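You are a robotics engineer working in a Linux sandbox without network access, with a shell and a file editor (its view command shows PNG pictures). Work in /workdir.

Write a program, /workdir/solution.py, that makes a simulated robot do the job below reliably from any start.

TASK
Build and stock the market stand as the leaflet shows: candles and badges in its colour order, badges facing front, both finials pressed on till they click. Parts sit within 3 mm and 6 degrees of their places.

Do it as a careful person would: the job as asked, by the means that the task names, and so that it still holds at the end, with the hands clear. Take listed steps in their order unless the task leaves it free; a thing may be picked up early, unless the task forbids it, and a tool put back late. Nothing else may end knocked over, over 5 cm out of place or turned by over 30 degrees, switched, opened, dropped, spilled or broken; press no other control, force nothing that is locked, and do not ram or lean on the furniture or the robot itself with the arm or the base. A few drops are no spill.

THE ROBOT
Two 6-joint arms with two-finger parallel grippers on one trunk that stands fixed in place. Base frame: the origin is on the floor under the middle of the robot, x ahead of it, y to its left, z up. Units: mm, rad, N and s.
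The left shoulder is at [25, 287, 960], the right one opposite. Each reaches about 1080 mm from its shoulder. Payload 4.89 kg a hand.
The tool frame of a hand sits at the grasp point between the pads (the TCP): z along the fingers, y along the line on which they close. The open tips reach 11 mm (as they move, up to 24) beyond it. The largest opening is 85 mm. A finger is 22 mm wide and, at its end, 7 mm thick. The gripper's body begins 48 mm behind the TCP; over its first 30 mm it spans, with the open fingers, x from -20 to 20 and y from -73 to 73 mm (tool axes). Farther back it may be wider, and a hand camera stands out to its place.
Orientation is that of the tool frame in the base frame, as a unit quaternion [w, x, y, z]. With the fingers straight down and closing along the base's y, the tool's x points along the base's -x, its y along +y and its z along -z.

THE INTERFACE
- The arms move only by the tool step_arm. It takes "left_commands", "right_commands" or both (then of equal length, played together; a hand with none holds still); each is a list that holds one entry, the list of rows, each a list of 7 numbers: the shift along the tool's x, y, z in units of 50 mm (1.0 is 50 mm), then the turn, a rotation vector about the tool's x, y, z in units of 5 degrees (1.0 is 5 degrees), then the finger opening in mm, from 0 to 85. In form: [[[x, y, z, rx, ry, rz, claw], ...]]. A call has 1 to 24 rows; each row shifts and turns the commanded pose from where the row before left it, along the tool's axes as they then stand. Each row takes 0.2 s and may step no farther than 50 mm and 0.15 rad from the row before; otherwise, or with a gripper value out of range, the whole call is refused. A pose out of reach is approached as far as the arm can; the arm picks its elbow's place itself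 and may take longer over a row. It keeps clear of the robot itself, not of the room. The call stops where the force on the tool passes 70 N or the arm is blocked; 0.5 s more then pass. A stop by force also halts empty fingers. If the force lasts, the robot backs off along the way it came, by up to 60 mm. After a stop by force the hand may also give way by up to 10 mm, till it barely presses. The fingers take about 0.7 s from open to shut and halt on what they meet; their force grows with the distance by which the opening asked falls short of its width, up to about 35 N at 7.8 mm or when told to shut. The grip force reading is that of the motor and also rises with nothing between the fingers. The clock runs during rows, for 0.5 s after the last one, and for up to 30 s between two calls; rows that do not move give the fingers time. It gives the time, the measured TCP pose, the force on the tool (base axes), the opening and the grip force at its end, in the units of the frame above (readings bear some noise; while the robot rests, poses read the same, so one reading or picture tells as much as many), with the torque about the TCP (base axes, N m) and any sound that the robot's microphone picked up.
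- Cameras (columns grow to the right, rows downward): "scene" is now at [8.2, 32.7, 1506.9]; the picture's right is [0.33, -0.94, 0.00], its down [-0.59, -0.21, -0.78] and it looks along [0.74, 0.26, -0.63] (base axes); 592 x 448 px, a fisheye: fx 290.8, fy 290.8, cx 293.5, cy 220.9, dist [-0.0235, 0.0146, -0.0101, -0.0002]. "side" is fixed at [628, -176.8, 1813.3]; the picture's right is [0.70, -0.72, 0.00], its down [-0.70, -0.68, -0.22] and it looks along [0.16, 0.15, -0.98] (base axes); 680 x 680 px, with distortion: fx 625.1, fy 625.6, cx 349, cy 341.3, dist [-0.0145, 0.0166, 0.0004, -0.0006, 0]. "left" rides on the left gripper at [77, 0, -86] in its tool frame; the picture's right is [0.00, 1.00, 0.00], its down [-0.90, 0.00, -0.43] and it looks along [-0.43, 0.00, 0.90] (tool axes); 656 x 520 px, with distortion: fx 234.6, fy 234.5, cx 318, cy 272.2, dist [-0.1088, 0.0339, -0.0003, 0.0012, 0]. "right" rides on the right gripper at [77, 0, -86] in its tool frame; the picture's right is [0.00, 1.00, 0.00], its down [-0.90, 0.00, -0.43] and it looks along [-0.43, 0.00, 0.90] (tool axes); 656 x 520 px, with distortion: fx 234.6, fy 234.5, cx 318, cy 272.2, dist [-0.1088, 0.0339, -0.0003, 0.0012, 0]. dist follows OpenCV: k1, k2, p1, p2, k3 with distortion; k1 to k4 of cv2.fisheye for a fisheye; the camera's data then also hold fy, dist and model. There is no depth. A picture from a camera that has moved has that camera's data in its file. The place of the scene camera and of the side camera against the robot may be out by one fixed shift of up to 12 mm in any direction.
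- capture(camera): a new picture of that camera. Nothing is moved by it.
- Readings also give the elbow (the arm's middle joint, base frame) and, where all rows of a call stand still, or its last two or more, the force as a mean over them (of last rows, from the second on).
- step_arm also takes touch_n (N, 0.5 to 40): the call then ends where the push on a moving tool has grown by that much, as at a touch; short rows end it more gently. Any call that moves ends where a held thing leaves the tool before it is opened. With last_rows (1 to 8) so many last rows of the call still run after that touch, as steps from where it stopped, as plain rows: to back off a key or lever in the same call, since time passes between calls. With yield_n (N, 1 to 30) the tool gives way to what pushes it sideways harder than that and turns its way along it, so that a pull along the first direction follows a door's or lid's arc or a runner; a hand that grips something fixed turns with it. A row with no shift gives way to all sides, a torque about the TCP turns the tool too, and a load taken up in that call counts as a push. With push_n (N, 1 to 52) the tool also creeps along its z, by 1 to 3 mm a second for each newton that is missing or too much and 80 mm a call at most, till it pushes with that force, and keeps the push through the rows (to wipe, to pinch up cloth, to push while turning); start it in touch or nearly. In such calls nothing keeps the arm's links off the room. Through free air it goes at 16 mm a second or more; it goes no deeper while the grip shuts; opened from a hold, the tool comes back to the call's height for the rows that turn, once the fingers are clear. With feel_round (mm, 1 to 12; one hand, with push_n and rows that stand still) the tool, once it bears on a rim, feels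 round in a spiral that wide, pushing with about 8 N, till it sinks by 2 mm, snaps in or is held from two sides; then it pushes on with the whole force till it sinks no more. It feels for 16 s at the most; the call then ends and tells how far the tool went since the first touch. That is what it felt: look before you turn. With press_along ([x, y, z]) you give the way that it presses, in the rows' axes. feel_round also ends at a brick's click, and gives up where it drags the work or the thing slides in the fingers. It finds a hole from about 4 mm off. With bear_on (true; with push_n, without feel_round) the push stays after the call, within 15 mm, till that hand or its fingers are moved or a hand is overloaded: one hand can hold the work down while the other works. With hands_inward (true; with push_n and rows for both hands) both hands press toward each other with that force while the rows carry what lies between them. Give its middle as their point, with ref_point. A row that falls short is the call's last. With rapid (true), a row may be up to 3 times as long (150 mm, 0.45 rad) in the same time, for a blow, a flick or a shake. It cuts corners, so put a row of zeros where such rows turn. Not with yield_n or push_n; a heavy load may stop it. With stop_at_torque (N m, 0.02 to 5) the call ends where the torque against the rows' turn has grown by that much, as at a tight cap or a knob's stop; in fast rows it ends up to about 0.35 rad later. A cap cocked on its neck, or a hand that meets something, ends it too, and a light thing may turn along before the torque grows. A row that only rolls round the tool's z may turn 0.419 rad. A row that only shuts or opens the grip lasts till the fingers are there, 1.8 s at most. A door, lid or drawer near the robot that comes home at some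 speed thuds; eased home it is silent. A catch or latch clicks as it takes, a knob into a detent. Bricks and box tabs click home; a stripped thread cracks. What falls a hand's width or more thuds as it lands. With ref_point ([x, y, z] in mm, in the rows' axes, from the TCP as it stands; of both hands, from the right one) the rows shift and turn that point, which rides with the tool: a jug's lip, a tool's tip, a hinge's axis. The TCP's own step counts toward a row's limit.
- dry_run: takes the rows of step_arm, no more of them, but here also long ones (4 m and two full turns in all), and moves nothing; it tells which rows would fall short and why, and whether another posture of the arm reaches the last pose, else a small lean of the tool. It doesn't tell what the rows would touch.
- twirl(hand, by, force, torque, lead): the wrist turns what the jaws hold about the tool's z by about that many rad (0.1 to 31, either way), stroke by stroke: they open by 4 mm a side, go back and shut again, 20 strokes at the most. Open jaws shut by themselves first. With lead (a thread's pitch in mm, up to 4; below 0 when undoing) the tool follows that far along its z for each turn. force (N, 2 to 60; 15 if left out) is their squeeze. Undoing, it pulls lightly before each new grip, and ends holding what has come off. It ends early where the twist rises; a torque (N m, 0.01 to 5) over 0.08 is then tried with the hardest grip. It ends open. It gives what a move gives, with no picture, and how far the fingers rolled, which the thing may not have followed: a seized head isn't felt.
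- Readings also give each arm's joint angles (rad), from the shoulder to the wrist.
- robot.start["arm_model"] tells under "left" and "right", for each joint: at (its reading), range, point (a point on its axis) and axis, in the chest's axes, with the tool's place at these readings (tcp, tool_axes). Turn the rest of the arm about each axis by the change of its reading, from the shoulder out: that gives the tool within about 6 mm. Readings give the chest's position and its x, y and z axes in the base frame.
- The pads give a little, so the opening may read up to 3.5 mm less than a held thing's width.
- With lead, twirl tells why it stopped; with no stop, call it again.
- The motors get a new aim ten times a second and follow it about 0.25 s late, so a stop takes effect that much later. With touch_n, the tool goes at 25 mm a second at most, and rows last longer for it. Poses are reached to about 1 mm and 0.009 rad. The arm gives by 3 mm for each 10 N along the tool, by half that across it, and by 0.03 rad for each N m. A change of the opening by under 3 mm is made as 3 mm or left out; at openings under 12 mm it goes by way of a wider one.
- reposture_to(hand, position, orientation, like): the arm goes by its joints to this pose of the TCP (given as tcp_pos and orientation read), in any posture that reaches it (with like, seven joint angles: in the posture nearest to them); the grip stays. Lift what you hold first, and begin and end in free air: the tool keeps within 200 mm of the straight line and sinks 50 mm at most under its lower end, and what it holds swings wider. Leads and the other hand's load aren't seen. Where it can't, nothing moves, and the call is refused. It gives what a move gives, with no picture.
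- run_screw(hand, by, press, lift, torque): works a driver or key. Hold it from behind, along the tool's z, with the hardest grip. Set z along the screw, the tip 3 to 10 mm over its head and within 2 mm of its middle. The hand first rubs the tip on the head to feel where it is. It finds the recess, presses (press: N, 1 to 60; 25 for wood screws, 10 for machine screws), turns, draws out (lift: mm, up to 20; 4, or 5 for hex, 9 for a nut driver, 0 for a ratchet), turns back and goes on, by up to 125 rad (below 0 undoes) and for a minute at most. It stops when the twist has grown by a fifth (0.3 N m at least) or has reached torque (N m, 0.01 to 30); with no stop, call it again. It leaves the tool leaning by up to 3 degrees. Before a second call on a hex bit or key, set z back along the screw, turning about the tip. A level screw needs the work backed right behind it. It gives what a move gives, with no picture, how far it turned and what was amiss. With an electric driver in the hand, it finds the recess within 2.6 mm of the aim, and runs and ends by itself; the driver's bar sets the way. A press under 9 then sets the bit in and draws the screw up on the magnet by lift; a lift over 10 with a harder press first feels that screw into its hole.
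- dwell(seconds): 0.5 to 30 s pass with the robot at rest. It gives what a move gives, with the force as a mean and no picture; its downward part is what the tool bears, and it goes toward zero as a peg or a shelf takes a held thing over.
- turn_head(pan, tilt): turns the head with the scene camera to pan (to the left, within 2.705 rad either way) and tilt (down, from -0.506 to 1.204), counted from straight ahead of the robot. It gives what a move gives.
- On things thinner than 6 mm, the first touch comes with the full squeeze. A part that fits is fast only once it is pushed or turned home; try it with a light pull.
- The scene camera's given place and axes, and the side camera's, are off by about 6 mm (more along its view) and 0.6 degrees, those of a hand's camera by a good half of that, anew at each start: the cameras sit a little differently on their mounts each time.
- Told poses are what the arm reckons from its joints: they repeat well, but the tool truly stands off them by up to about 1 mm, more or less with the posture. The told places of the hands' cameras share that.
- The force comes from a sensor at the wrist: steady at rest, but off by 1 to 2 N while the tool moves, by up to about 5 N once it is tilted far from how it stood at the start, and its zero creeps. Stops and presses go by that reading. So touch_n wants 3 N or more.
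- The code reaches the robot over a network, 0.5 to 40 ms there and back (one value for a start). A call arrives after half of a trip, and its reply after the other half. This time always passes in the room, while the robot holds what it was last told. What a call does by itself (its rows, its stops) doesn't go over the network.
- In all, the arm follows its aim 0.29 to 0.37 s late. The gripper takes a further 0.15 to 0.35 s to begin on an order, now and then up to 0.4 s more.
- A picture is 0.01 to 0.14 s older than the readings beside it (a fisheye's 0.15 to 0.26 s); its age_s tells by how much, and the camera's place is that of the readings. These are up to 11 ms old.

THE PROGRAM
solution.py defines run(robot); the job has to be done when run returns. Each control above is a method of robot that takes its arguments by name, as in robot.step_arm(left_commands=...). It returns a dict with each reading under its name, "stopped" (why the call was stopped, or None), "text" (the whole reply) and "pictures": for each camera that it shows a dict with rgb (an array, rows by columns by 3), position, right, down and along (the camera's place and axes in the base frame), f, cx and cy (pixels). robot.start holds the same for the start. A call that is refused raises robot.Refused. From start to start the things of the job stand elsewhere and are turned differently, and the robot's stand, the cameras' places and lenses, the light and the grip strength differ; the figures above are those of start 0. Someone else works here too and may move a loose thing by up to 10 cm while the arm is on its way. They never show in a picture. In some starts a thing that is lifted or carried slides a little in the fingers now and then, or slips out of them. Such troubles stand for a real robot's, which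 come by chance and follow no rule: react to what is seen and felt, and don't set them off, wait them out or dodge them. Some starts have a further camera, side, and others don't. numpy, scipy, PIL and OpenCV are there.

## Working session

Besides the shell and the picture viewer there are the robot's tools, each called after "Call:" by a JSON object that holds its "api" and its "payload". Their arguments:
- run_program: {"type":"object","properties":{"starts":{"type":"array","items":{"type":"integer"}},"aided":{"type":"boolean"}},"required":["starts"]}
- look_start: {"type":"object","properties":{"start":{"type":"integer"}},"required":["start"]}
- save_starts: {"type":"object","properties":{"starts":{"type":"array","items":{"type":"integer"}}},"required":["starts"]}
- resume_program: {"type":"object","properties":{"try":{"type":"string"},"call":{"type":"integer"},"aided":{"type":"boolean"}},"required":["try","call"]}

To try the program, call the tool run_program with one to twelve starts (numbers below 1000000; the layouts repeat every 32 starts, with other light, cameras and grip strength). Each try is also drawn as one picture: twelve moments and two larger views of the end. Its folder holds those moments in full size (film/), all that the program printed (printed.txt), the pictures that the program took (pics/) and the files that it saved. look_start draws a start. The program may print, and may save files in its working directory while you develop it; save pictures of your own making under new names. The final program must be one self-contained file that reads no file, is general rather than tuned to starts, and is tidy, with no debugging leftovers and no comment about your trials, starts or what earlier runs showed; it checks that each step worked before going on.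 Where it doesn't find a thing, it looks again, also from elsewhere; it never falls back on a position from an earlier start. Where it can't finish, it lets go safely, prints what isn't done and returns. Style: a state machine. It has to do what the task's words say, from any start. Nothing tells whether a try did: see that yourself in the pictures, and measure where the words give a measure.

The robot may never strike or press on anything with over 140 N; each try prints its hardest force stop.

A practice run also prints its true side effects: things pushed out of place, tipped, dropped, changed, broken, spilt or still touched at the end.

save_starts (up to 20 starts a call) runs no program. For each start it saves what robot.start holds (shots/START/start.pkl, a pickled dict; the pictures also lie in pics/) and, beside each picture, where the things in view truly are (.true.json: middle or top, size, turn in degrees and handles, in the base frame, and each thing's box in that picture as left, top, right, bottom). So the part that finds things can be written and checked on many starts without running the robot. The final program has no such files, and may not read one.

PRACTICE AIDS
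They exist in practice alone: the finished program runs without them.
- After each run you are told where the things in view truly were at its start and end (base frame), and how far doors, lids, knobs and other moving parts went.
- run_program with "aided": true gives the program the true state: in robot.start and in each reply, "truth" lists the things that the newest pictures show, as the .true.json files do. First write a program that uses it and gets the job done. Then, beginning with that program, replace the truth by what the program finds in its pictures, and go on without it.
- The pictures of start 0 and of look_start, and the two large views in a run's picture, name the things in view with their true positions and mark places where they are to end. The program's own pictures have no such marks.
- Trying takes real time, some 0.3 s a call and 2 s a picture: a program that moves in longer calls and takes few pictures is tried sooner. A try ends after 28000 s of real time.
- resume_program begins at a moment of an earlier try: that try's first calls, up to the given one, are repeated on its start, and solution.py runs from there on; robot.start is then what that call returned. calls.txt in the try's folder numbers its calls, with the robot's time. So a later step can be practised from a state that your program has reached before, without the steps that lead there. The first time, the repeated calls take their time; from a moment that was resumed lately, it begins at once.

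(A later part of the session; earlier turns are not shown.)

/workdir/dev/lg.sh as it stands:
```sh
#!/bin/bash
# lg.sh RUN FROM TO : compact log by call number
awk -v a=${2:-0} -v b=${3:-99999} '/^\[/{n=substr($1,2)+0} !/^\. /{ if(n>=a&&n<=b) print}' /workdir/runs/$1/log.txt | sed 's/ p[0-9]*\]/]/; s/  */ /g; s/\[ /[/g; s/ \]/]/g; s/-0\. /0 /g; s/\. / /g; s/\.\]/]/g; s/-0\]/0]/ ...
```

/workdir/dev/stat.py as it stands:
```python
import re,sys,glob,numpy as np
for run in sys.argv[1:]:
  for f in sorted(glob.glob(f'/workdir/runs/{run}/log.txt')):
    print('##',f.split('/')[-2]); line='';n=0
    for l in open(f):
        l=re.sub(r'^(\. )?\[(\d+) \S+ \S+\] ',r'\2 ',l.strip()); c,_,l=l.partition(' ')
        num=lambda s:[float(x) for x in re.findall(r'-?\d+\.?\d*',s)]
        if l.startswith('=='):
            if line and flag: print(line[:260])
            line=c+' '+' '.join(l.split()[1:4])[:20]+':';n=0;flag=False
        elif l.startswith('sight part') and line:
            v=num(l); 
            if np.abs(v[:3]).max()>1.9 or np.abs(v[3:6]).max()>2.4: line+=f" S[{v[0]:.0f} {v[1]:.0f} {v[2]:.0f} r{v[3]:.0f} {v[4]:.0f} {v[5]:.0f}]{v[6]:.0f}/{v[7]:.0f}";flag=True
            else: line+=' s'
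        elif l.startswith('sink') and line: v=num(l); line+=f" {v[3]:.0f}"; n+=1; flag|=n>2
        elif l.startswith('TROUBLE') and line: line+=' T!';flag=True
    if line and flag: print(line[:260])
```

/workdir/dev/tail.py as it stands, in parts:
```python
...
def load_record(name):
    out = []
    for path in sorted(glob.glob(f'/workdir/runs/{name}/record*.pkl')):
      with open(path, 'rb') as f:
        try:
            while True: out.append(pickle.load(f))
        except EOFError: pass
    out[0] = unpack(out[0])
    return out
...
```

```bash
cd /workdir && cat src/b_shapes.py; cat dev/lib.py dev/cases.py
```

```text
# ---------------------------------------------------------------------------
# Shapes
# ---------------------------------------------------------------------------

OUTLINE, RIM, PAINT = 0, 1, 2
CORNERS = np.array(list(itertools.product((-1, 1), repeat=3)))


class Shape:
    """Edges for the camera to match, boxes that hide or block, and marks of colour."""

    def __init__(self):
        self.rows = []          # point, tangent, two faces' normals, ways and widths, kind
        self.boxes = []         # middle and half size of boxes that enclose it
        self.cores = []         # the same of boxes that it encloses
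        self.rounds = []        # radius, bottom and top of turned sections
        self.marks = []         # point, colour, and weight (below 0: not of that colour)

    def box(self, low, high, core=1.0):
        low, high = np.array(low, float), np.array(high, float)
        self.boxes.append(np.r_[(low + high) / 2, np.abs(high - low) / 2])
        self.cores.append(self.boxes[-1] * (1, 1, 1, core, core, 1))
        return self

    def sample(self, point, tangent, face_a, face_b, kind):
        self.rows.append(np.r_[point, tangent, face_a[0], face_a[1], face_a[2],
                               face_b[0], face_b[1], face_b[2], kind])

    def edge(self, a, b, face_a, face_b, kind=OUTLINE, step=4.0):
        """A straight edge; a face is its normal, its way from the edge and its width."""
        a, b = np.array(a, float), np.array(b, float)
        length = np.linalg.norm(b - a)
        margin = min(1.5, length * 0.3) / length
        for s in np.linspace(margin, 1 - margin, max(2, int(length / step))):
            self.sample(a + s * (b - a), unit(b - a), face_a, face_b, kind)
        return self

    def prism(self, outline, low, high, axes=np.eye(3), kind=OUTLINE, step=4.0):
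        """An anticlockwise outline drawn out along the third of the axes; a hole runs clockwise."""
        u, v, w = np.asarray(axes, float)
        corners = [x * u + y * v for x, y in outline]
        for before, a, b in zip(np.roll(corners, 1, 0), corners, np.roll(corners, -1, 0)):
            along, earlier = unit(b - a), unit(a - before)
            out, length = np.cross(along, w), np.linalg.norm(b - a)
            for level, up in ((high, w), (low, -w)):
                self.edge(a + level * w, b + level * w, (up, -out, 10), (out, -up, high - low), kind, step)
            if kind == OUTLINE and np.cross(earlier, along) @ w > 0:
                self.edge(a + low * w, a + high * w, (out, along, length),
                          (np.cross(earlier, w), -earlier, np.linalg.norm(a - before)), kind, min(step, 2.0))
        return self

    def block(self, length, width, height, step=4.0):
        x, y = length / 2, width / 2
        self.prism([(-x, -y), (x, -y), (x, y), (-x, y)], 0, height, step=step)
        return self.box((-x, -y, 0), (x, y, height))

    def slot(self, x, y, length, width, low, high):
        a, b = length / 2, width / 2
        return self.prism([(x - a, y - b), (x - a, y + b), (x + a, y + b), (x + a, y - b)],
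                          low, high, kind=RIM, step=3.0)

    def bore(self, x, y, radius, low, high):
        for out in compass(int(8 + 1.5 * radius)):
            for level, up in ((high, EZ), (low, -EZ)):
                self.sample(radius * out + (x, y, level), np.cross(EZ, out),
                            (up, out, 5), (-out, -up, high - low), RIM)
        return self

    def turned(self, radius, low, high, ends=(-1, 1)):
        self.rounds.append((radius, low, high))
        for out in compass(int(10 + 2 * radius)):
            for end in ends:
                self.sample(radius * out + (0, 0, high if end > 0 else low), np.cross(EZ, out),
                            (end * EZ, -out, 2 * radius), (out, -end * EZ, high - low), OUTLINE)
        return self.box((-radius, -radius, low), (radius, radius, high), core=0.68)

    def mark(self, xs, ys, z, colour, weight, T=np.eye(4)):
        """A grid of marks that share the weight."""
        points = [(x, y, z) for x in xs for y in ys]
        self.marks += [(carry(T, p), colour, weight / len(points)) for p in points]
        return self

    def mark_top(self, length, width, z, colour, ring=0.5):
        """Marks just inside a top face, and just outside it, where its colour ends."""
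        x, y = length / 2, width / 2
        xs, ys = np.linspace(5 - x, x - 5, 11), np.linspace(4 - y, y - 4, 2 + int(width / 45))
        self.mark(xs, ys, z, colour, 1.0)
        return self.mark(xs, (-y - 8, y + 8), z, colour, -ring).mark((-x - 8, x + 8), ys, z, colour, -ring / 2)

    def done(self):
        self.rows, self.boxes, self.cores = np.array(self.rows), np.array(self.boxes), np.array(self.cores)
        self.corners = (self.boxes[:, None, :3] + CORNERS * self.boxes[:, None, 3:]).reshape(-1, 3)
        self.middle = (self.corners.min(0) + self.corners.max(0)) / 2
        volumes, spots = self.cores[:, 3:].prod(1) + 1e-9, qmc.Halton(4, scramble=False).random(96)
        cores = self.cores[np.searchsorted(np.cumsum(volumes) / volumes.sum(), spots[:, 0])]
        self.body = cores[:, :3] + (1.8 * spots[:, 1:] - 0.9) * cores[:, 3:]        # points spread through it
        return self

    def edges_from(self, eye):
        """The edge samples, with the flanks of turned sections as seen from eye."""
        flanks = Shape()
        reach, towards = np.hypot(*eye[:2]), np.arctan2(eye[1], eye[0])
        front = np.array([np.cos(towards), np.sin(towards), 0])
        for radius, low, high in self.rounds:
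            for sign in (-1, 1) if reach > 1.3 * radius else ():
                out = spin(sign * np.arccos(radius / reach) * EZ) @ front
                flanks.edge(radius * out + low * EZ, radius * out + high * EZ,
                            (front, -out, 2 * radius), (-front, -out, 2 * radius), step=2.5)
        return np.vstack([self.rows, *flanks.rows])


def compass(count):
    return [np.array([np.cos(a), np.sin(a), 0]) for a in np.linspace(0, 2 * np.pi, count, endpoint=False)]


def finger_reach(opening):
    """How far the finger tips stand beyond the TCP."""
    return float(np.sqrt(57.5 ** 2 - (opening / 2 - 5.7) ** 2) - 33.0)


def finger_boxes(opening):
    """Middle and half size, in the tool's axes, of boxes that enclose the fingers."""
    inner, tip = opening / 2, finger_reach(opening)
    shape = Shape()
    for side in (-1, 1):
        shape.box((-11, side * inner, tip - 38), (11, side * (inner + 7.5), tip))
        shape.box((-13.5, side * (inner + 5), tip - 42), (13.5, side * (inner + 14), tip - 5))
        shape.box((-20, side * inner * 0.6, -52), (20, side * (inner + 28), tip - 37))
        shape.box((-14, side * inner, -52), (14, side * min(inner + 44, 73), tip - 52))
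    return np.array(shape.boxes)


PALM = np.array(Shape().box((-20, -73, -80), (20, 73, -48)).boxes)
HAND_BODY = np.array(Shape().box((-20, -73, -80), (20, 73, -48)).box((-42, -48, -290), (42, 48, -78))
                     .box((20, -32, -130), (102, 32, -70)).boxes)


# ---------------------------------------------------------------------------
# The kit. A part's origin is the middle of its foot; the fingers close along its y.
# ---------------------------------------------------------------------------

TABLE_Z = 740.0
TABLE = (shift(z=TABLE_Z), np.array([[1000, 0, -50, 480, 900, 50]], float))
RACK_Z = 756.0
TRAY_TOP = 16.0
ROW = np.array([-1.5, -0.5, 0.5, 1.5])
SHEET = turn(EX, 60.0)          # the leaflet's face from the middle of its foot: x right, y up the page


def base_shape():
    shape = Shape().block(300, 140, 20).mark_top(300, 140, 20, "wood")
    for x in (-1, 1):
        shape.slot(125 * x, 0, 9.9, 101, 8, 20)
        shape.edge((110 * x, -62, 20.3), (110 * x, -69, 20.3), (EZ, -x * EX, 7), (EZ, x * EX, 10), PAINT, 2)
    shape.edge((-110, -62, 20.3), (110, -62, 20.3), (EZ, -EY, 7), (EZ, EY, 10), PAINT)
    shape.mark((-125, 125), np.linspace(-40, 40, 5), 20, "dark", 0.5)
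    return shape.mark(np.linspace(-100, 100, 9), (-65,), 20, "red", 0.4)


def side_shape():
    outline = [(-50, 0), (50, 0), (50, 12), (60, 12), (60, 84), (43, 84), (43, 100), (17, 100), (17, 84),
               (0, 84), (0, 48), (-17, 48), (-17, 64), (-43, 64), (-43, 48), (-60, 48), (-60, 12), (-50, 12)]
    shape = Shape().prism(outline, -4.5, 4.5, (EX, EZ, -EY), step=3)
    for x0, x1, z0, z1 in ((-50, 50, 0, 12), (-60, 60, 12, 48), (0, 60, 48, 84),
                           (-43, -17, 48, 64), (17, 43, 84, 100)):
        shape.box((x0, -4.5, z0), (x1, 4.5, z1))
    return shape


def shelf_shape(colour):
    shape = Shape().block(280, 54, 12).mark_top(280, 54, 12, colour)
    for x in (-1, 1):
        shape.slot(125 * x, 0, 10, 27, 0, 12)
        if colour == "teal":
            shape.bore(100 * x, 0, 3.85, 0, 12)
    for i in ROW:
        if colour == "teal":
            shape.slot(44 * i, 0, 37, 2.8, 3, 12)
        else:
            shape.bore(54 * i, 0, 11.7, 0, 12)
    return shape


def sign_shape():
    shape = Shape().block(224, 16, 36).bore(-100, 0, 4.35, 0, 36).bore(100, 0, 4.35, 0, 36)
    return shape.mark_top(224, 16, 36, "white", ring=0.7).mark((-100, 100), (0,), 36, "dark", 0.2)


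def tray_shape():
    shape = Shape().block(240, 290, TRAY_TOP, step=6).mark_top(240, 290, TRAY_TOP, "wood")
    for i in ROW:
        shape.slot(58 * i, -120, 37, 2.8, 4, TRAY_TOP).bore(58 * i, -55, 11.7, 4, TRAY_TOP)
    for side_x, post_x in ((35, -90), (90, -30)):
        shape.slot(side_x, 70, 9.9, 101, 4, TRAY_TOP).bore(post_x, 115, 4.2, 5, TRAY_TOP)
    return shape.mark((35, 90), (30, 70, 110), 50, "brown", 0.4)


def leaflet_shape():
    shape = Shape().prism([(-215, 0), (215, 0), (215, 300), (-215, 300)], -2, 0, SHEET[:3, :3].T, step=8)
    for up in range(0, 300, 30):
        low, high = carry(SHEET, (-215, up, 0)), carry(SHEET, (215, up + 30, 0))
        shape.box(low, (215, 200, high[2]), core=0.0)
    across = np.linspace(45, 150, 6)
    shape.mark(across, (24, 38), 0, "reddish", 1.0, SHEET).mark(across, (52, 70), 0, "greenish", 0.7, SHEET)
    shape.mark((-195, -175, -35, -15, 10, 195), (20, 60), 0, "white", 0.5, SHEET)
    return shape.mark((-125, -105, -85), (32, 52), 0, "white", -0.3, SHEET)


SHAPES = {name: shape.done() for name, shape in {
    "base": base_shape(),
    "tray": tray_shape(),
    "leaflet": leaflet_shape(),
    "side": side_shape(),
    "candle shelf": shelf_shape("pink"),
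    "badge shelf": shelf_shape("teal"),
    "sign": sign_shape(),
    "badge": Shape().block(36, 2, 56, step=3).box((-13, -5, 15.5), (13, -1, 41.5), core=0.7),
    "candle": Shape().turned(11, 0, 76, (-1,)).box((-6, -6, 76), (6, 6, 85), core=0.2),
    "post": Shape().turned(3.5, 0, 11, (-1,)).turned(7, 11, 81).turned(4, 81, 118, (1,)).turned(2.6, 118, 127, (1,)),
    "finial": Shape().turned(10, 3, 13).turned(4, 19.4, 19.5, (1,)).box((-7, -7, 0), (7, 7, 19), core=0.3)
                     .mark((-4, 4), (-4, 4), 12, "red", 1.0).mark((-16, 16), (-16, 16), 8, "red", -1.0),
}.items()}


# How far a pose may be off: mm along and degrees about the thing's own axes.
SETTLED = (2.5, 2.5, 0, 0, 0, 1.2)
ON_TABLE = (8, 8, 0, 0, 0, 4)
LEANING = (8, 8, 0.3, 0.3, 0.05, 4)
ON_RACK = (8, 8, 6, 1, 6, 3)
UPRIGHT = (3, 3, 0.2, 0.05, 0.05, 0.05)
LOOSE = (2, 2, 1.5, 1, 1.5, 1)
ANYHOW = (3, 3, 3, 4, 4, 4)
IN_SEAT = (0.4, 0.4, 0.3, 0.4, 0.3, 0.2)
WOBBLY = (0.4, 0.4, 0.4, 2.5, 0.7, 0.8)


class Thing:
    """Something in the room.

    Its pose counts from its parent, from the tool that holds it, or from the base frame. What sits
    in a seat or in the fingers has a home there, from which it strays only by its play.
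    """

    def __init__(self, kind, colour, T, play=SETTLED):
        self.kind, self.colour, self.shape = kind, colour, SHAPES[kind]
        self.lay(T, play)

    def __str__(self):
        return f"{self.colour} {self.kind}"

    def world(self, view=None):
        if self.holder:
            return (view.tool if view and view.hand is self.holder else self.holder.tool) @ self.pose
        return self.parent.world() @ self.pose if self.parent else self.pose

    def solid(self, view=None):
        return self.world(view), self.shape.boxes

    def middle(self):
        return carry(self.world(), self.shape.middle)

    def lineage(self):
        return [self] + (self.parent.lineage() if self.parent else [])

    def lay(self, T, play=ANYHOW):
        """Let it lie by itself at the pose T."""
        self.pose, self.play, self.pivot = T, play, self.shape.middle
        self.parent = self.holder = self.home = None

    def seat(self, T, parent):
        """Let it sit at the pose T, and go with the parent from now on."""
        self.lay(inverse(parent.world()) @ T, WOBBLY if self.kind == "badge" else IN_SEAT)
        self.parent, self.home, self.pivot = parent, self.pose, np.zeros(3)


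import glob,pickle,sys,os,json,time
def source(skip=()): return ''.join(open(f).read() for f in sorted(glob.glob('/workdir/src/*.py')) if os.path.basename(f)[0] not in skip)
exec(compile(source(),'src','exec'))
np.set_printoptions(suppress=True,precision=2,linewidth=200)
class FakeRobot:
    def __init__(s,n): s.start=pickle.load(open(f'/workdir/shots/{n%32}/start.pkl','rb'))
def truth(n):
    th={}
    for f in glob.glob(f'/workdir/shots/{n%32}/pics/*.true.json'):
        for t in json.load(open(f))['things']: th[(t['name'],tuple(t['centre']))]=t
    return [th[k] for k in sorted(th)]
def draw(v,things,k=2,allt=None):
    im=cv2.resize(np.clip(v.rgb[:,:,::-1],0,255).astype(np.uint8),None,fx=k,fy=k,interpolation=cv2.INTER_CUBIC)
    for m in matches_of([v],things,allt or things,2):
        e,w,loc=m.errors()
        for p,ee in zip(v.lens(loc),e):
            c=(0,255,0) if abs(ee)<.5 else (0,200,255) if abs(ee)<1.2 else (0,0,255)
            cv2.circle(im,tuple(np.round(((p+.5)*k-.5)*8).astype(int)),7,c,-1,cv2.LINE_AA,3)
    return im
def grid(ims,c,name='/workdir/v/a.png'):
    ims=list(ims)
    while len(ims)%c: ims.append(ims[0]*0)
    cv2.imwrite(name,np.vstack([np.hstack(ims[i:i+c]) for i in range(0,len(ims),c)]))
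def P(x,y,z,yaw=0): return shift(x,y,z)@turn(EZ,yaw)
class R0:
    def __init__(s,st): s.start=st
SURV=[1,5,6,9,12,15,17,21,26,27,28,30]
def survey(n):
    st,sh=pickle.load(open(f'/workdir/runs/007_start{n}/shots.pkl','rb')); r=R0(st)
    H={k:Hand(r,k) for k in('left','right')}
    return H,[View(H[s['cam']],s,s['opening']) for s in sh]
KIND={'stall stand base':('base','wood'),'badge shelf':('badge shelf','teal'),'candle shelf':('candle shelf','pink'),'stall sign':('sign','cream')}
def true_things(n):
    out={}
    for t in truth(n):
        if t['name'] in KIND:
            k,c=KIND[t['name']]; x,y,z=t['centre']; T=P(x,y,z-t['size'][2]/2,t['yaw'])
            if k=='base': T=T@shift(0,1,0)
            out[k]=Thing(k,c,T); out[k].tilt=t['tilt']
    c=np.array([t['centre'] for t in truth(n) if t['name']=='stall candle']); yaw=[t['yaw'] for t in truth(n) if t['name']=='stall candle'][0]
    out['tray']=Thing('tray','wood',P(*c.mean(0)[:2],740,yaw)@shift(0,55,0))
    return out

exec(open('/workdir/dev/tail.py').read()); OFFLINE=1
_REC={}
def record(run):
    if run not in _REC: _REC[run]=load_record(run)
    return _REC[run]
def cases(run):
    if not os.path.exists(f'/workdir/runs/{run}/cases.pkl'): os.system(f'python /workdir/dev/cases.py {run}')
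    return pickle.load(open(f'/workdir/runs/{run}/cases.pkl','rb'))
class Case:
    def __init__(s,run,c,after=False):
        if isinstance(c,int): c=[x for x in cases(run) if x['call']==c][0]
        rec=record(run); s.c=c; s.hands={n:Hand(R0(rec[0]),n) for n in('left','right')}
        for n,(m,g,t) in c['hands'].items(): h=s.hands[n]; h.mount,h.gain,h.tool=m.copy(),g.copy(),t.copy()
        s.things=[Thing(k,col,(c['after'][i] if after else T).copy()) for i,(k,col,T,*_) in enumerate(c['things'])]
        for t,(_,_,_,p,h,pv) in zip(s.things,c['things']): t.parent=None if p is None else s.things[p]; t.holder=s.hands.get(h); t.pivot=pv
        s.free={s.things[i]:v for i,v in c['free'].items()}; s.part=None if c['part'] is None else s.things[c['part']]
        s.views=[]
        for call,n,op,w in c['views']:
            v=View(s.hands[n],unpack(rec[call])['pictures'][n],op); v.wobble=w.copy(); s.views.append(v)
        s.view=s.views[-1]; s.base=s.things[0]
    def fit(s): fit(s.views,s.free,s.things,*s.c['args'],**s.c['kw']); return s
def crop(v,things,allt,point,r=80,k=4,dots=True):
    u=v.pixels(np.array([point]))[0]; im=draw(v,things if dots else [],k,allt)
    x,y=np.clip(u[0],r,656-r)*k,np.clip(u[1],r,520-r)*k
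    return im[int(y-r*k):int(y-r*k)+2*r*k,int(x-r*k):int(x-r*k)+2*r*k]
# replay a run with its own solution.py; save every fit's inputs as plain data
import sys,pickle,os,copy
def make(run):
    G={'__name__':'sol'}; exec(compile(open(f'/workdir/runs/{run}/solution.py').read(),'sol','exec'),G)
    G['OFFLINE']=1; G['log']=lambda *a,**k:None; G['print']=lambda *a,**k:None
    out=[]; fit=G['fit']; V=G['View']; init=V.__init__
    def vinit(s,*a): init(s,*a); s.call=G['CLOCK']['calls']
    V.__init__=vinit
    rec=G['Recorder'](None,G['load_record'](run)); job=G['Job'](rec)
    def spy(views,free,others,*a,**k):
        allt=list(dict.fromkeys([*others,*free]))
        st=sys._getframe(1); names=[]
        while st: names.append(st.f_code.co_name); st=st.f_back
        c=dict(call=G['CLOCK']['calls'],who=names[:3],args=a,kw=k,step=str(job.step),
          things=[(t.kind,t.colour,t.pose.copy(),allt.index(t.parent) if t.parent else None,t.holder.name if t.holder else None,t.pivot.copy()) for t in allt],
          free={allt.index(t):v for t,v in free.items()},part=allt.index(job.plan.part) if job.plan and job.plan.part in allt else None,
          views=[(v.call,v.hand.name,v.opening,v.wobble.copy()) for v in views],
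          hands={h.name:(h.mount.copy(),h.gain.copy(),h.tool.copy()) for h in job.hands})
        r=fit(views,free,others,*a,**k); c['after']=[t.pose.copy() for t in allt]; out.append(c); return r
    G['fit']=spy
    try: job.run()
    except SystemError as e: print(e)
    pickle.dump(out,open(f'/workdir/runs/{run}/cases.pkl','wb'))
if __name__=='__main__':
    for r in sys.argv[1:]: make(r)
```

```bash
cd /workdir && cat > dev/pic.py <<'E'
# pic.py RUN:CALL ... : raw pictures in a grid
import sys,pickle,glob,cv2,numpy as np
def rec(name):
    out=[]
    for path in sorted(glob.glob(f'/workdir/runs/{name}/record*.pkl')):
        with open(path,'rb') as f:
            try:
                while True: out.append(pickle.load(f))
            except EOFError: pass
    return out
ims=[];C={}
for a in sys.argv[1:]:
    r,c=a.split(':'); R=C.setdefault(r,None) or rec(r); C[r]=R; c=int(c)
    while not R[c].get('pictures') or R[c].get('call')!='capture': c-=1
    p=list(R[c]['pictures'].values())[0]; im=cv2.imdecode(np.frombuffer(p['rgb'],np.uint8),1)[:,:,::-1].copy()
    cv2.putText(im,f'{r}:{c}',(5,18),0,.6,(0,0,255),2); ims.append(im)
n=2 if len(ims)<=4 else 3
while len(ims)%n: ims.append(ims[0]*0)
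cv2.imwrite('/workdir/v/a.png',np.vstack([np.hstack(ims[i:i+n]) for i in range(0,len(ims),n)]))
E
python dev/pic.py 011_start113:150 011_start116:150 011_start120:163 011_start122:186
```

```text
(no output)
```

View /workdir/v/a.png

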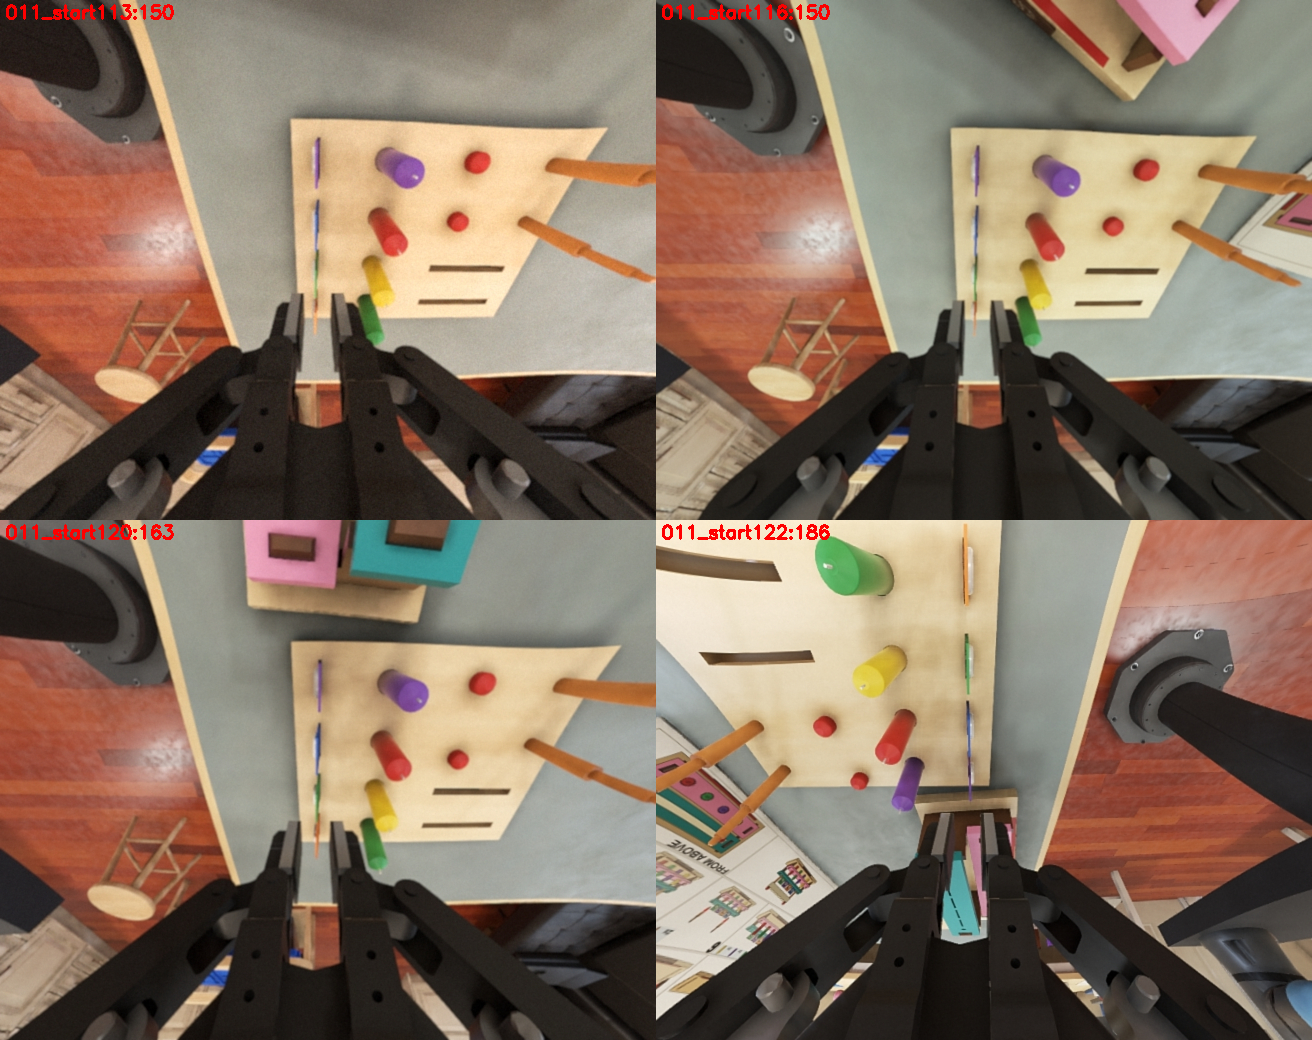

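```bash
cd /workdir && python dev/stat.py '011*'; grep -n -A22 '== pink' runs/011_start117/log.txt | cut -c1-200 | head -50
```

```text
## 011_start112
72 brown side right: T!
87 brown side right: S[1 -1 -2 r0 0 0]68/71 10 s 0
112 brown side right: S[1 -1 -2 r0 -0 0]68/73 S[-2 -0 -1 r-0 2 0]66/72 9 S[1 -0 -0 r0 -3 -0]58/74 -1
195 blue badge left: s 10 s 9 0
252 purple badge right: S[-3 1 1 r0 1 0]48/50 S[3 -0 -1 r-1 -1 -0]52/54 8 s 9 0
417 red candle right: s S[2 -0 -3 r0 0 -0]47/50 46 s 0
## 011_start113
35 brown side right: S[1 -0 -2 r0 0 0]66/68 11 s 0
62 brown side right: S[1 -0 -2 r-0 -0 0]68/70 s 11 s 0
145 blue badge right: T! T!
231 blue badge right: T! T! T! T!
## 011_start114
84 brown side right: s S[-2 0 -1 r-0 2 0]67/74 11 s -1
113 pink candle shelf: S[0 1 -7 r0 0 0]147/162 s 16 s 0
220 purple badge right: s s 10 s 9 9 9 0
306 purple candle right: s S[2 -0 -0 r0 -1 -0]44/48 49 s 0
## 011_start115
79 brown side right: s s 10 S[0 0 -2 r-0 -0 0]63/70 -0
155 blue badge right: s 10 s 9 0
234 green badge right: s s 11 s 9 0
427 cream sign right: s 48 s 37 0
## 011_start116
144 blue badge right: T! T! T! T! T! T!
## 011_start117
78 brown side right: s S[-3 0 -1 r0 2 -0]66/72 12 s -2
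108 pink candle shelf: T! T! T! T! T! T!
## 011_start118
150 blue badge right: s 10 s 9 9 9 9 9 s 9 8 -0
225 purple badge left: s S[-3 0 -1 r0 2 -0]58/58 8 S[2 0 1 r-0 -2 -0]56/58 9 9 9 9 9 s -0
459 cream sign left: s 46 s 28 41 s 33 45 S[2 0 2 r-0 -6 0]60/66 34 46 S[1 -0 -3 r0 -3 -0]61/66 4 50 s 37 28 42 S[-1 -0 -4 r-0 4 -0]60/66 30 45 S[-1 0 -2 r-0 2 0]55/64 32 45 S[0 0 -1 r-0 -3 0]54/64 4 50 s 37 37 37 28 41 S[0 -0 -2 r0 1 -0]52/64 33 T! S[-1 0 -2 
## 011_start119
146 blue badge right: s 10 s 9 0
177 orange badge right: s s 10 s 9 0
207 purple badge right: s s 10 s 9 8 0
238 green badge right: s s 10 s 9 -0
397 amber post right: s s 12 s 11 -1
428 cream sign left: s 46 s 37 29 41 s 41 50 s 28 41 S[0 0 -3 r-0 -1 -0]48/60 46 32 45 S[-1 0 -4 r-0 2 0]70/74 5 50 s 0
500 red finial right: T!
## 011_start120
52 brown side right: S[-1 -0 -23 r-0 4 -0]91/91 10 s -0
160 blue badge left: T!
187 blue badge left: T! T! T! T! T!
## 011_start121
218 purple badge right: s s 10 s 9 -0
392 amber post right: s s 11 s 11 -0
447 cream sign left: s 46 s 37 37 29 42 S[1 -0 -3 r0 -4 0]63/68 33 45 S[1 0 -3 r-0 -3 0]62/68 42 46 S[1 -0 -4 r0 -3 0]63/68 5 46 S[1 -0 -3 r0 -3 0]63/68 41 41 S[0 -1 -4 r0 -1 -0]62/68 28 42 S[1 -0 -3 r0 -4 -0]63/68 41 41 S[2 -0 -3 r0 -3 0]55/66 46 46 46 46 46 
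583 red finial right: T!
## 011_start122
72 brown side right: S[0 -0 -2 r-0 1 0]77/78 11 s -0
181 blue badge right: T! T! T! T! T! T!
## 011_start123
77 brown side right: S[0 -0 -3 r-0 0 -0]79/81 s 10 s 0
159 blue badge right: s 10 s 9 -0
214 purple badge right: s s 10 s 9 0
242 green badge right: s S[-2 -0 0 r-1 1 -0]49/50 10 s 9 -0
308 purple candle right: S[2 0 -1 r0 -0 0]48/50 s 48 s 48 0
339 green candle right: s s 48 s 48 0
452 cream sign left: s 45 s 37 0
78:[108 164s p26] == pink candle shelf left [0. 8. 0.] 0.0 base
79-. [108 164s p26] state approach
80-. [114 173s p27] spot [ 0.2  0.   1.  -0.   0.1 -0. ] 0.99 (312, 314) 0.9
81-. [114 173s p27] state descend
82-. [117 177s p28] spot [ 0.5  0.4  0.3 -0.1 -0.1  0.1] 0.99 (163, 164) 0.92
83-. [119 179s p28] at grip [-0.2 -0.1 -0.1] None [-0.3 -0.4  0.5]
84-. [119 179s p28] state grasp
85-[120 181s p28] grasp 54.1 [ 0.2  0.2 -0.4] [-0.3  0.2 -0.1]
86-. [120 181s p28] state lift
87-. [121 182s p28] draw 17.7 [ 0.3 -0.2 -1.9]
88-. [121 182s p28] state bring
89-[122 184s p28] > stopped in row 4 (left hand): the held thing left the tool; the commanded pose is now the measured one
90-[122 184s p28] TROUBLE bring the part slipped out of the fingers
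91-. [122 184s p28] state recover
92-[127 190s p29] again base [751.1 -20.6 740. ] -8.5 [-0.9 -0.  -0.   0.   0.  -0.2] 1 0.98
93-. [127 190s p29] state search
94-[134 201s p32] search [740.1 437.8 897.4] 0.16 (63, 866)
95-. [134 201s p32]   seek [735.7 420.1 769.7] [-0.1 -1.   0.2] [0.1 0.2 1. ] (263, 890) 0.98 3.2
96-. [134 201s p32]   seek [735.7 420.1 769.4] [ 0.1  1.  -0.2] [-0.1 -0.2 -1. ] (264, 890) 0.97 4.3
97-. [134 201s p32]   seek [735.9 420.2 770.3] [ 0.1  1.  -0.2] [0.1 0.2 1. ] (263, 897) 0.98 4.3
98-. [134 201s p32]   seek [735.8 420.2 770.5] [-0.1 -1.   0.2] [-0.1 -0.2 -1. ] (264, 898) 0.96 3.1
99-. [134 201s p32]   seek [716.9 455.9 748.2] [-0.1 -1.   0.1] [-0.1 -0.1 -1. ] (247, 889) 0.96 4.2
100-. [134 201s p32]   seek [716.8 455.9 748.1] [ 0.1  1.  -0.1] [0.1 0.1 1. ] (248, 888) 0.96 4.2
```

```bash
cd /workdir && python dev/pic.py 011_start117:114 011_start117:130 011_start117:132 011_start117:134; sed -n 94,135p runs/011_start117/log.txt | cut -c1-200
```

```text
[134 201s p32] search [740.1 437.8 897.4] 0.16 (63, 866)
. [134 201s p32]   seek [735.7 420.1 769.7] [-0.1 -1.   0.2] [0.1 0.2 1. ] (263, 890) 0.98 3.2
. [134 201s p32]   seek [735.7 420.1 769.4] [ 0.1  1.  -0.2] [-0.1 -0.2 -1. ] (264, 890) 0.97 4.3
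. [134 201s p32]   seek [735.9 420.2 770.3] [ 0.1  1.  -0.2] [0.1 0.2 1. ] (263, 897) 0.98 4.3
. [134 201s p32]   seek [735.8 420.2 770.5] [-0.1 -1.   0.2] [-0.1 -0.2 -1. ] (264, 898) 0.96 3.1
. [134 201s p32]   seek [716.9 455.9 748.2] [-0.1 -1.   0.1] [-0.1 -0.1 -1. ] (247, 889) 0.96 4.2
. [134 201s p32]   seek [716.8 455.9 748.1] [ 0.1  1.  -0.1] [0.1 0.1 1. ] (248, 888) 0.96 4.2
. [134 201s p32]   seek [722.3 455.1 749.3] [ 0.1  1.  -0.1] [-0.1 -0.1 -1. ] (262, 888) 0.96 4.0
. [134 201s p32]   seek [722.2 455.2 749.2] [-0.1 -1.   0.1] [0.1 0.1 1. ] (262, 888) 0.97 4.0
. [134 201s p32]   seek [736.1 417.9 744.7] [-0.1 -1.  -0.1] [ 0.  -0.1  1. ] (294, 751) 0.96 3.8
. [134 201s p32]   seek [736.1 418.1 744.9] [0.1 1.  0.1] [-0.   0.1 -1. ] (301, 752) 0.96 3.8
. [134 201s p32]   seek [737.1 417.9 745.9] [0.1 1.  0.1] [ 0.  -0.1  1. ] (298, 751) 0.97 3.9
. [134 201s p32]   seek [736.  417.8 744.6] [-0.1 -1.  -0.1] [-0.   0.1 -1. ] (295, 752) 0.96 3.8
. [157 229s p39]   seek [768.7 459.1 728.4] [0.1 0.9 0.5] [-0.1 -0.5  0.9] (217, 846) 0.95 3.4
. [157 229s p39]   seek [768.8 459.1 728.4] [-0.1 -0.9 -0.5] [ 0.1  0.5 -0.9] (217, 845) 0.93 5.5
. [157 229s p39]   seek [769.  459.1 728.5] [-0.1 -0.9 -0.5] [-0.1 -0.5  0.9] (217, 849) 0.96 5.5
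. [157 229s p39]   seek [769.1 459.1 728.4] [0.1 0.9 0.5] [ 0.1  0.5 -0.9] (218, 848) 0.94 3.4
. [157 229s p39]   seek [777.3 456.1 746.4] [0.1 0.9 0.3] [ 0.1 -0.4  0.9] (235, 925) 0.92 3.9
. [157 229s p39]   seek [777.2 456.2 746.3] [-0.1 -0.9 -0.3] [-0.1  0.4 -0.9] (238, 925) 0.91 5.5
. [157 229s p39]   seek [776.9 456.  746.5] [-0.1 -0.9 -0.3] [ 0.1 -0.4  0.9] (242, 925) 0.94 5.4
. [157 229s p39]   seek [777.  455.9 746.5] [0.1 0.9 0.3] [-0.1  0.4 -0.9] (233, 925) 0.92 3.9
. [157 229s p39]   seek [785.3 453.5 728.1] [0.1 0.8 0.6] [-0.  -0.6  0.8] (222, 915) 0.84 3.6
. [157 229s p39]   seek [785.3 453.5 728. ] [-0.1 -0.8 -0.6] [ 0.   0.6 -0.8] (221, 915) 0.86 6.2
. [157 229s p39]   seek [785.2 453.2 728.4] [-0.1 -0.8 -0.6] [-0.  -0.6  0.8] (222, 917) 0.87 6.2
. [157 229s p39]   seek [785.2 453.3 728.4] [0.1 0.8 0.6] [ 0.   0.6 -0.8] (221, 919) 0.87 3.6
[157 229s p39] TROUBLE search the part is not to be seen
. [157 229s p39] state recover
[160 235s p40] again base [751.  -21.2 740. ] -8.5 [ 0.1 -0.6  0.   0.  -0.   0. ] 1 0.99
. [160 235s p40] state search
[170 250s p43] search [740.  437.9 895.5] 0.18 (31, 870)
. [170 250s p43]   seek [722.  454.5 761.4] [ 0.1  1.  -0. ] [ 0.1 -0.   1. ] (262, 891) 0.98 3.9
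. [170 250s p43]   seek [721.7 454.5 762. ] [-0.1 -1.  -0. ] [-0.1  0.  -1. ] (263, 893) 0.97 4.1
. [170 250s p43]   seek [721.8 454.6 761.3] [-0.1 -1.   0. ] [ 0.1 -0.   1. ] (263, 891) 0.96 4.1
. [170 250s p43]   seek [721.8 454.5 761.5] [ 0.1  1.  -0. ] [-0.1  0.  -1. ] (263, 892) 0.95 3.9
. [170 250s p43]   seek [738.9 417.5 756.5] [-0.1 -1.   0.1] [0.1 0.1 1. ] (297, 863) 0.99 3.3
. [170 250s p43]   seek [738.7 417.5 756.3] [ 0.1  1.  -0.1] [-0.1 -0.1 -1. ] (302, 863) 0.99 4.3
. [170 250s p43]   seek [738.7 417.5 756.4] [ 0.1  1.  -0.1] [0.1 0.1 1. ] (301, 865) 0.99 4.3
. [170 250s p43]   seek [739.3 417.5 756.9] [-0.1 -1.   0.1] [-0.1 -0.1 -1. ] (295, 865) 0.98 3.4
. [170 250s p43]   seek [740.2 453.1 745.6] [-0.1 -1.   0.1] [0.1 0.1 1. ] (325, 903) 0.99 3.7
. [170 250s p43]   seek [740.1 453.2 745.6] [ 0.1  1.  -0.1] [-0.1 -0.1 -1. ] (327, 903) 0.97 3.5
. [170 250s p43]   seek [740.2 453.2 745.6] [ 0.1  1.  -0.1] [0.1 0.1 1. ] (328, 906) 0.98 3.5
. [170 250s p43]   seek [740.1 453.2 746.2] [-0.1 -1.   0.1] [-0.1 -0.1 -1. ] (326, 906) 0.98 3.7
```

View /workdir/v/a.png

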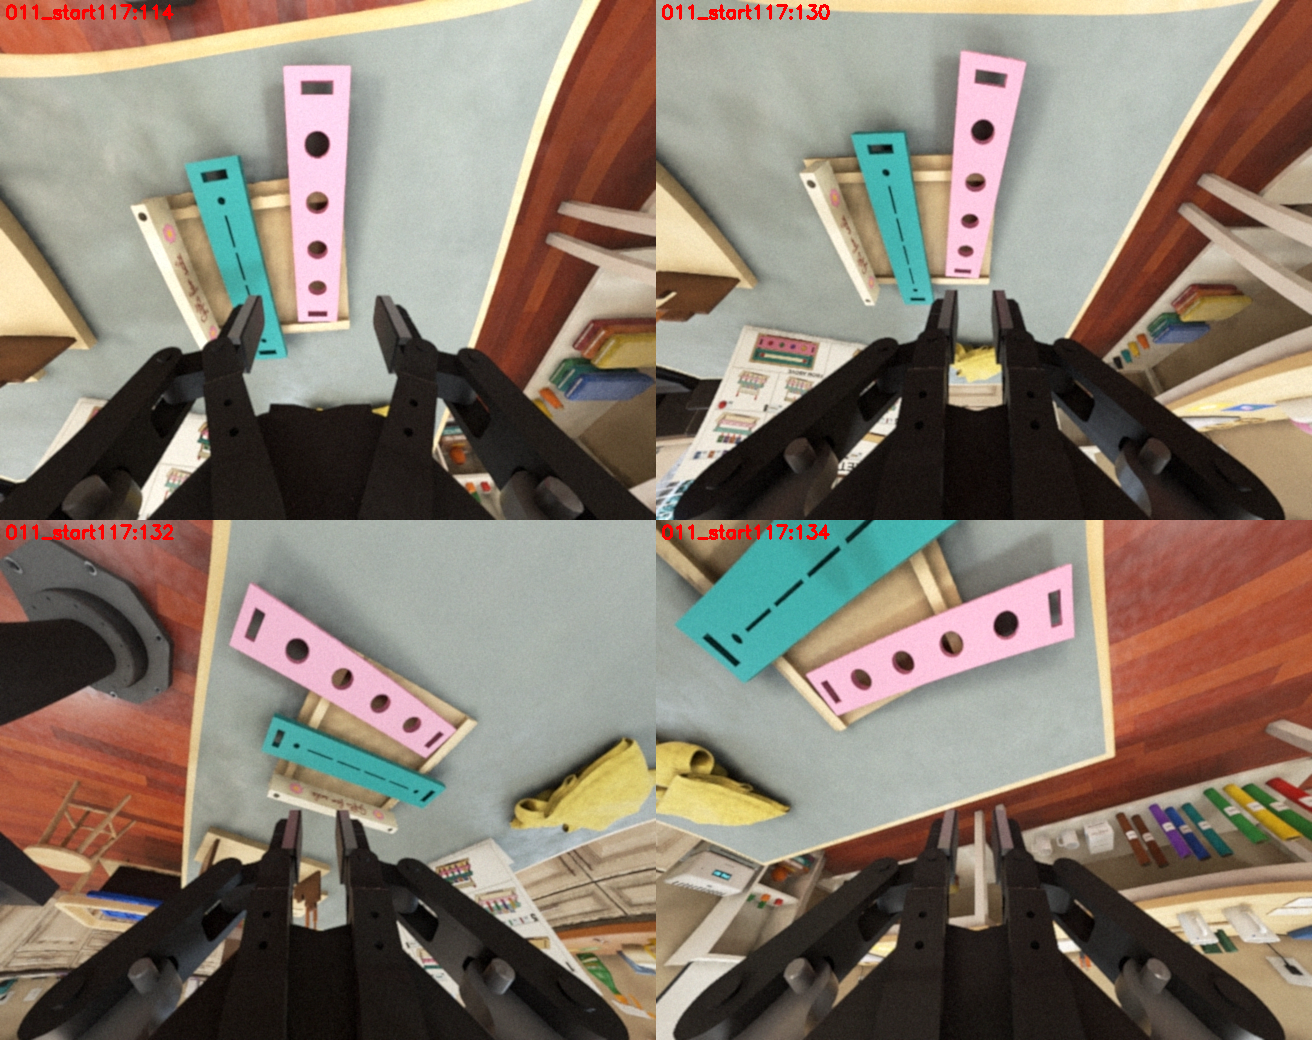

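```bash
cd /workdir && bash dev/lg.sh 011_start118 459 560 | head -90
```

```text
[459 619s] verify [0.3 -0.1 -0.3 0 -0.2 0] (118, 125) 1.0
[459 619s] == cream sign left [0 8 0] 0.0 base
[470 637s] grasp 16.1 [-0.3 0.1 -0.1] [0.6 0.2 -0.4]
[474 642s] sight part [0.1 1.8 0.7 -0.2 -0.6 -0.1] (62, 68) root [-0.2 -0.3 -0.1] 0.9
[476 648s] sink 8 [-0.1 5.1 46.2] TOUCH [0.1 0.1 1.6]
[477 648s] sight part [-0.2 0 -0.2 0 0.3 0] (62, 68) root [0.1 0.4 0] 0.86
[477 648s] gauge [0 0 -0.1 0 0 0] off [-0.1 4.3 46 0.1 0 0.1] (62, 68)
[482 655s] sink 9 [0.8 0.1 27.6] TOUCH [0.7 0.3 1.2]
[485 660s] sink 8 [0.2 4.2 41.4] [-0.5 0.4 4.2]
[486 660s] sight part [-0.1 -0.1 -1.8 0 0.9 0] (60, 66) root [-0.2 0.1 0] 0.87
[486 660s] gauge [0.1 -0.2 4.3 0 0.7 0] off [0.3 3.7 46 0 0 0] (58, 64)
[491 667s] sink 9 [0.3 -1 32.9] TOUCH [-0.8 0.5 1.9]
[494 672s] sink 8 [-0.3 4.4 44.6] TOUCH [0.2 1.1 1.9]
[495 672s] sight part [1.9 0.5 1.7 -0.1 -5.8 0.4] (60, 66) root [0.6 0.1 -0.1] 0.88
[495 672s] gauge [-0.4 0.6 1.3 -0.1 -0.4 0.4] off [-0.7 4.8 46 -0.4 -0.1 0.6] (39, 64)
[498 678s] sink 9 [0 -0.6 34.2] TOUCH [0.4 0.4 1.9]
[501 683s] sink 8 [-0.3 5.6 45.8] TOUCH [0.5 0.1 2.3]
[502 683s] sight part [1.3 -0.4 -3 0 -3.3 -0.2] (61, 66) root [-0.7 0.2 0.1] 0.83
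[502 683s] gauge [0.4 -1.1 -0.1 0.1 -0.6 -0.4] off [0.9 3.9 46 0.5 -0.1 -0.3] (26, 64)
[508 693s] sink 9 [-0.3 0.3 3.8] TOUCH [0.8 0.4 1.5]
[511 698s] sink 8 [0.4 3.8 49.5] TOUCH [-0.3 0.1 1.7]
[512 698s] sight part [0.1 0.7 0.9 -0.1 -0.3 0.1] (61, 66) root [0.2 -0.3 0] 0.79
[512 698s] gauge [-0.1 0.7 -3.9 -0.1 -0.1 0.1] off [0.3 4.3 46 -0.2 0.1 -0.2] (60, 66)
[516 705s] sink 9 [-1.3 -0.1 36.7] TOUCH [0.4 0.2 1.5]
[519 709s] sink 9 [0.4 1.5 27.8] TOUCH [0.6 -0.1 1.5]
[522 714s] sink 8 [0.4 4 42.1] [0.7 0.7 4.3]
[523 714s] sight part [-1.2 -0.1 -3.7 0 3.6 0] (60, 66) root [0.1 0.1 0] 0.83
[523 714s] gauge [0 -0.2 3.5 0 0.9 -0.2] off [0.3 3.2 46 0 0.1 0] (55, 64)
[528 721s] sink 9 [1.3 -0.1 30.5] TOUCH [0.2 0.9 0.7]
[531 726s] sink 8 [1.6 3.7 44.7] TOUCH [-0.3 0.3 2.2]
[532 726s] sight part [-0.6 0.1 -2.5 0 1.7 0.2] (55, 64) root [-0.3 -0.1 0] 0.86
[532 726s] gauge [0 0.1 1.2 0 0.6 0.1] off [2 3.5 46 0 -0.1 0.1] (55, 64)
[535 732s] sink 9 [0.1 0.1 32.2] TOUCH [-0.3 0.2 1.8]
[538 737s] sink 8 [0 4.5 44.7] TOUCH [-0.1 0.5 1.6]
[539 737s] sight part [0.3 0.3 -1.1 0 -2.6 0.1] (54, 64) root [0 0 0] 0.87
[539 737s] gauge [-0.4 0.3 0.8 -0.1 -0.5 0.4] off [-0.3 4.4 46 -0.4 -0.2 0.1] (38, 64)
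[545 747s] sink 9 [-0.5 0.5 4.3] TOUCH [0.5 0.6 2]
[548 752s] sink 8 [-0.2 4.9 49.9] TOUCH [-0.1 0.1 1.4]
[549 752s] sight part [-0.1 -0.2 -0.3 0 0.1 -0.3] (59, 66) root [0 0 0] 0.87
[549 752s] gauge [0 -0.3 -4 0 -0.1 -0.3] off [0.2 4.2 46 0 0 -0.2] (59, 66)
[552 758s] sink 9 [-0.7 -1 36.8] TOUCH [0.1 0.5 1.9]
[555 761s] sink 9 [-1.7 0.4 36.8] TOUCH [0.2 0.6 1.7]
[558 765s] sink 9 [2.2 0.4 36.8] TOUCH [-0.3 0 1.9]
[560 768s] sink 9 [1.5 1.9 27.5] TOUCH [0.1 0.2 0.7]
```

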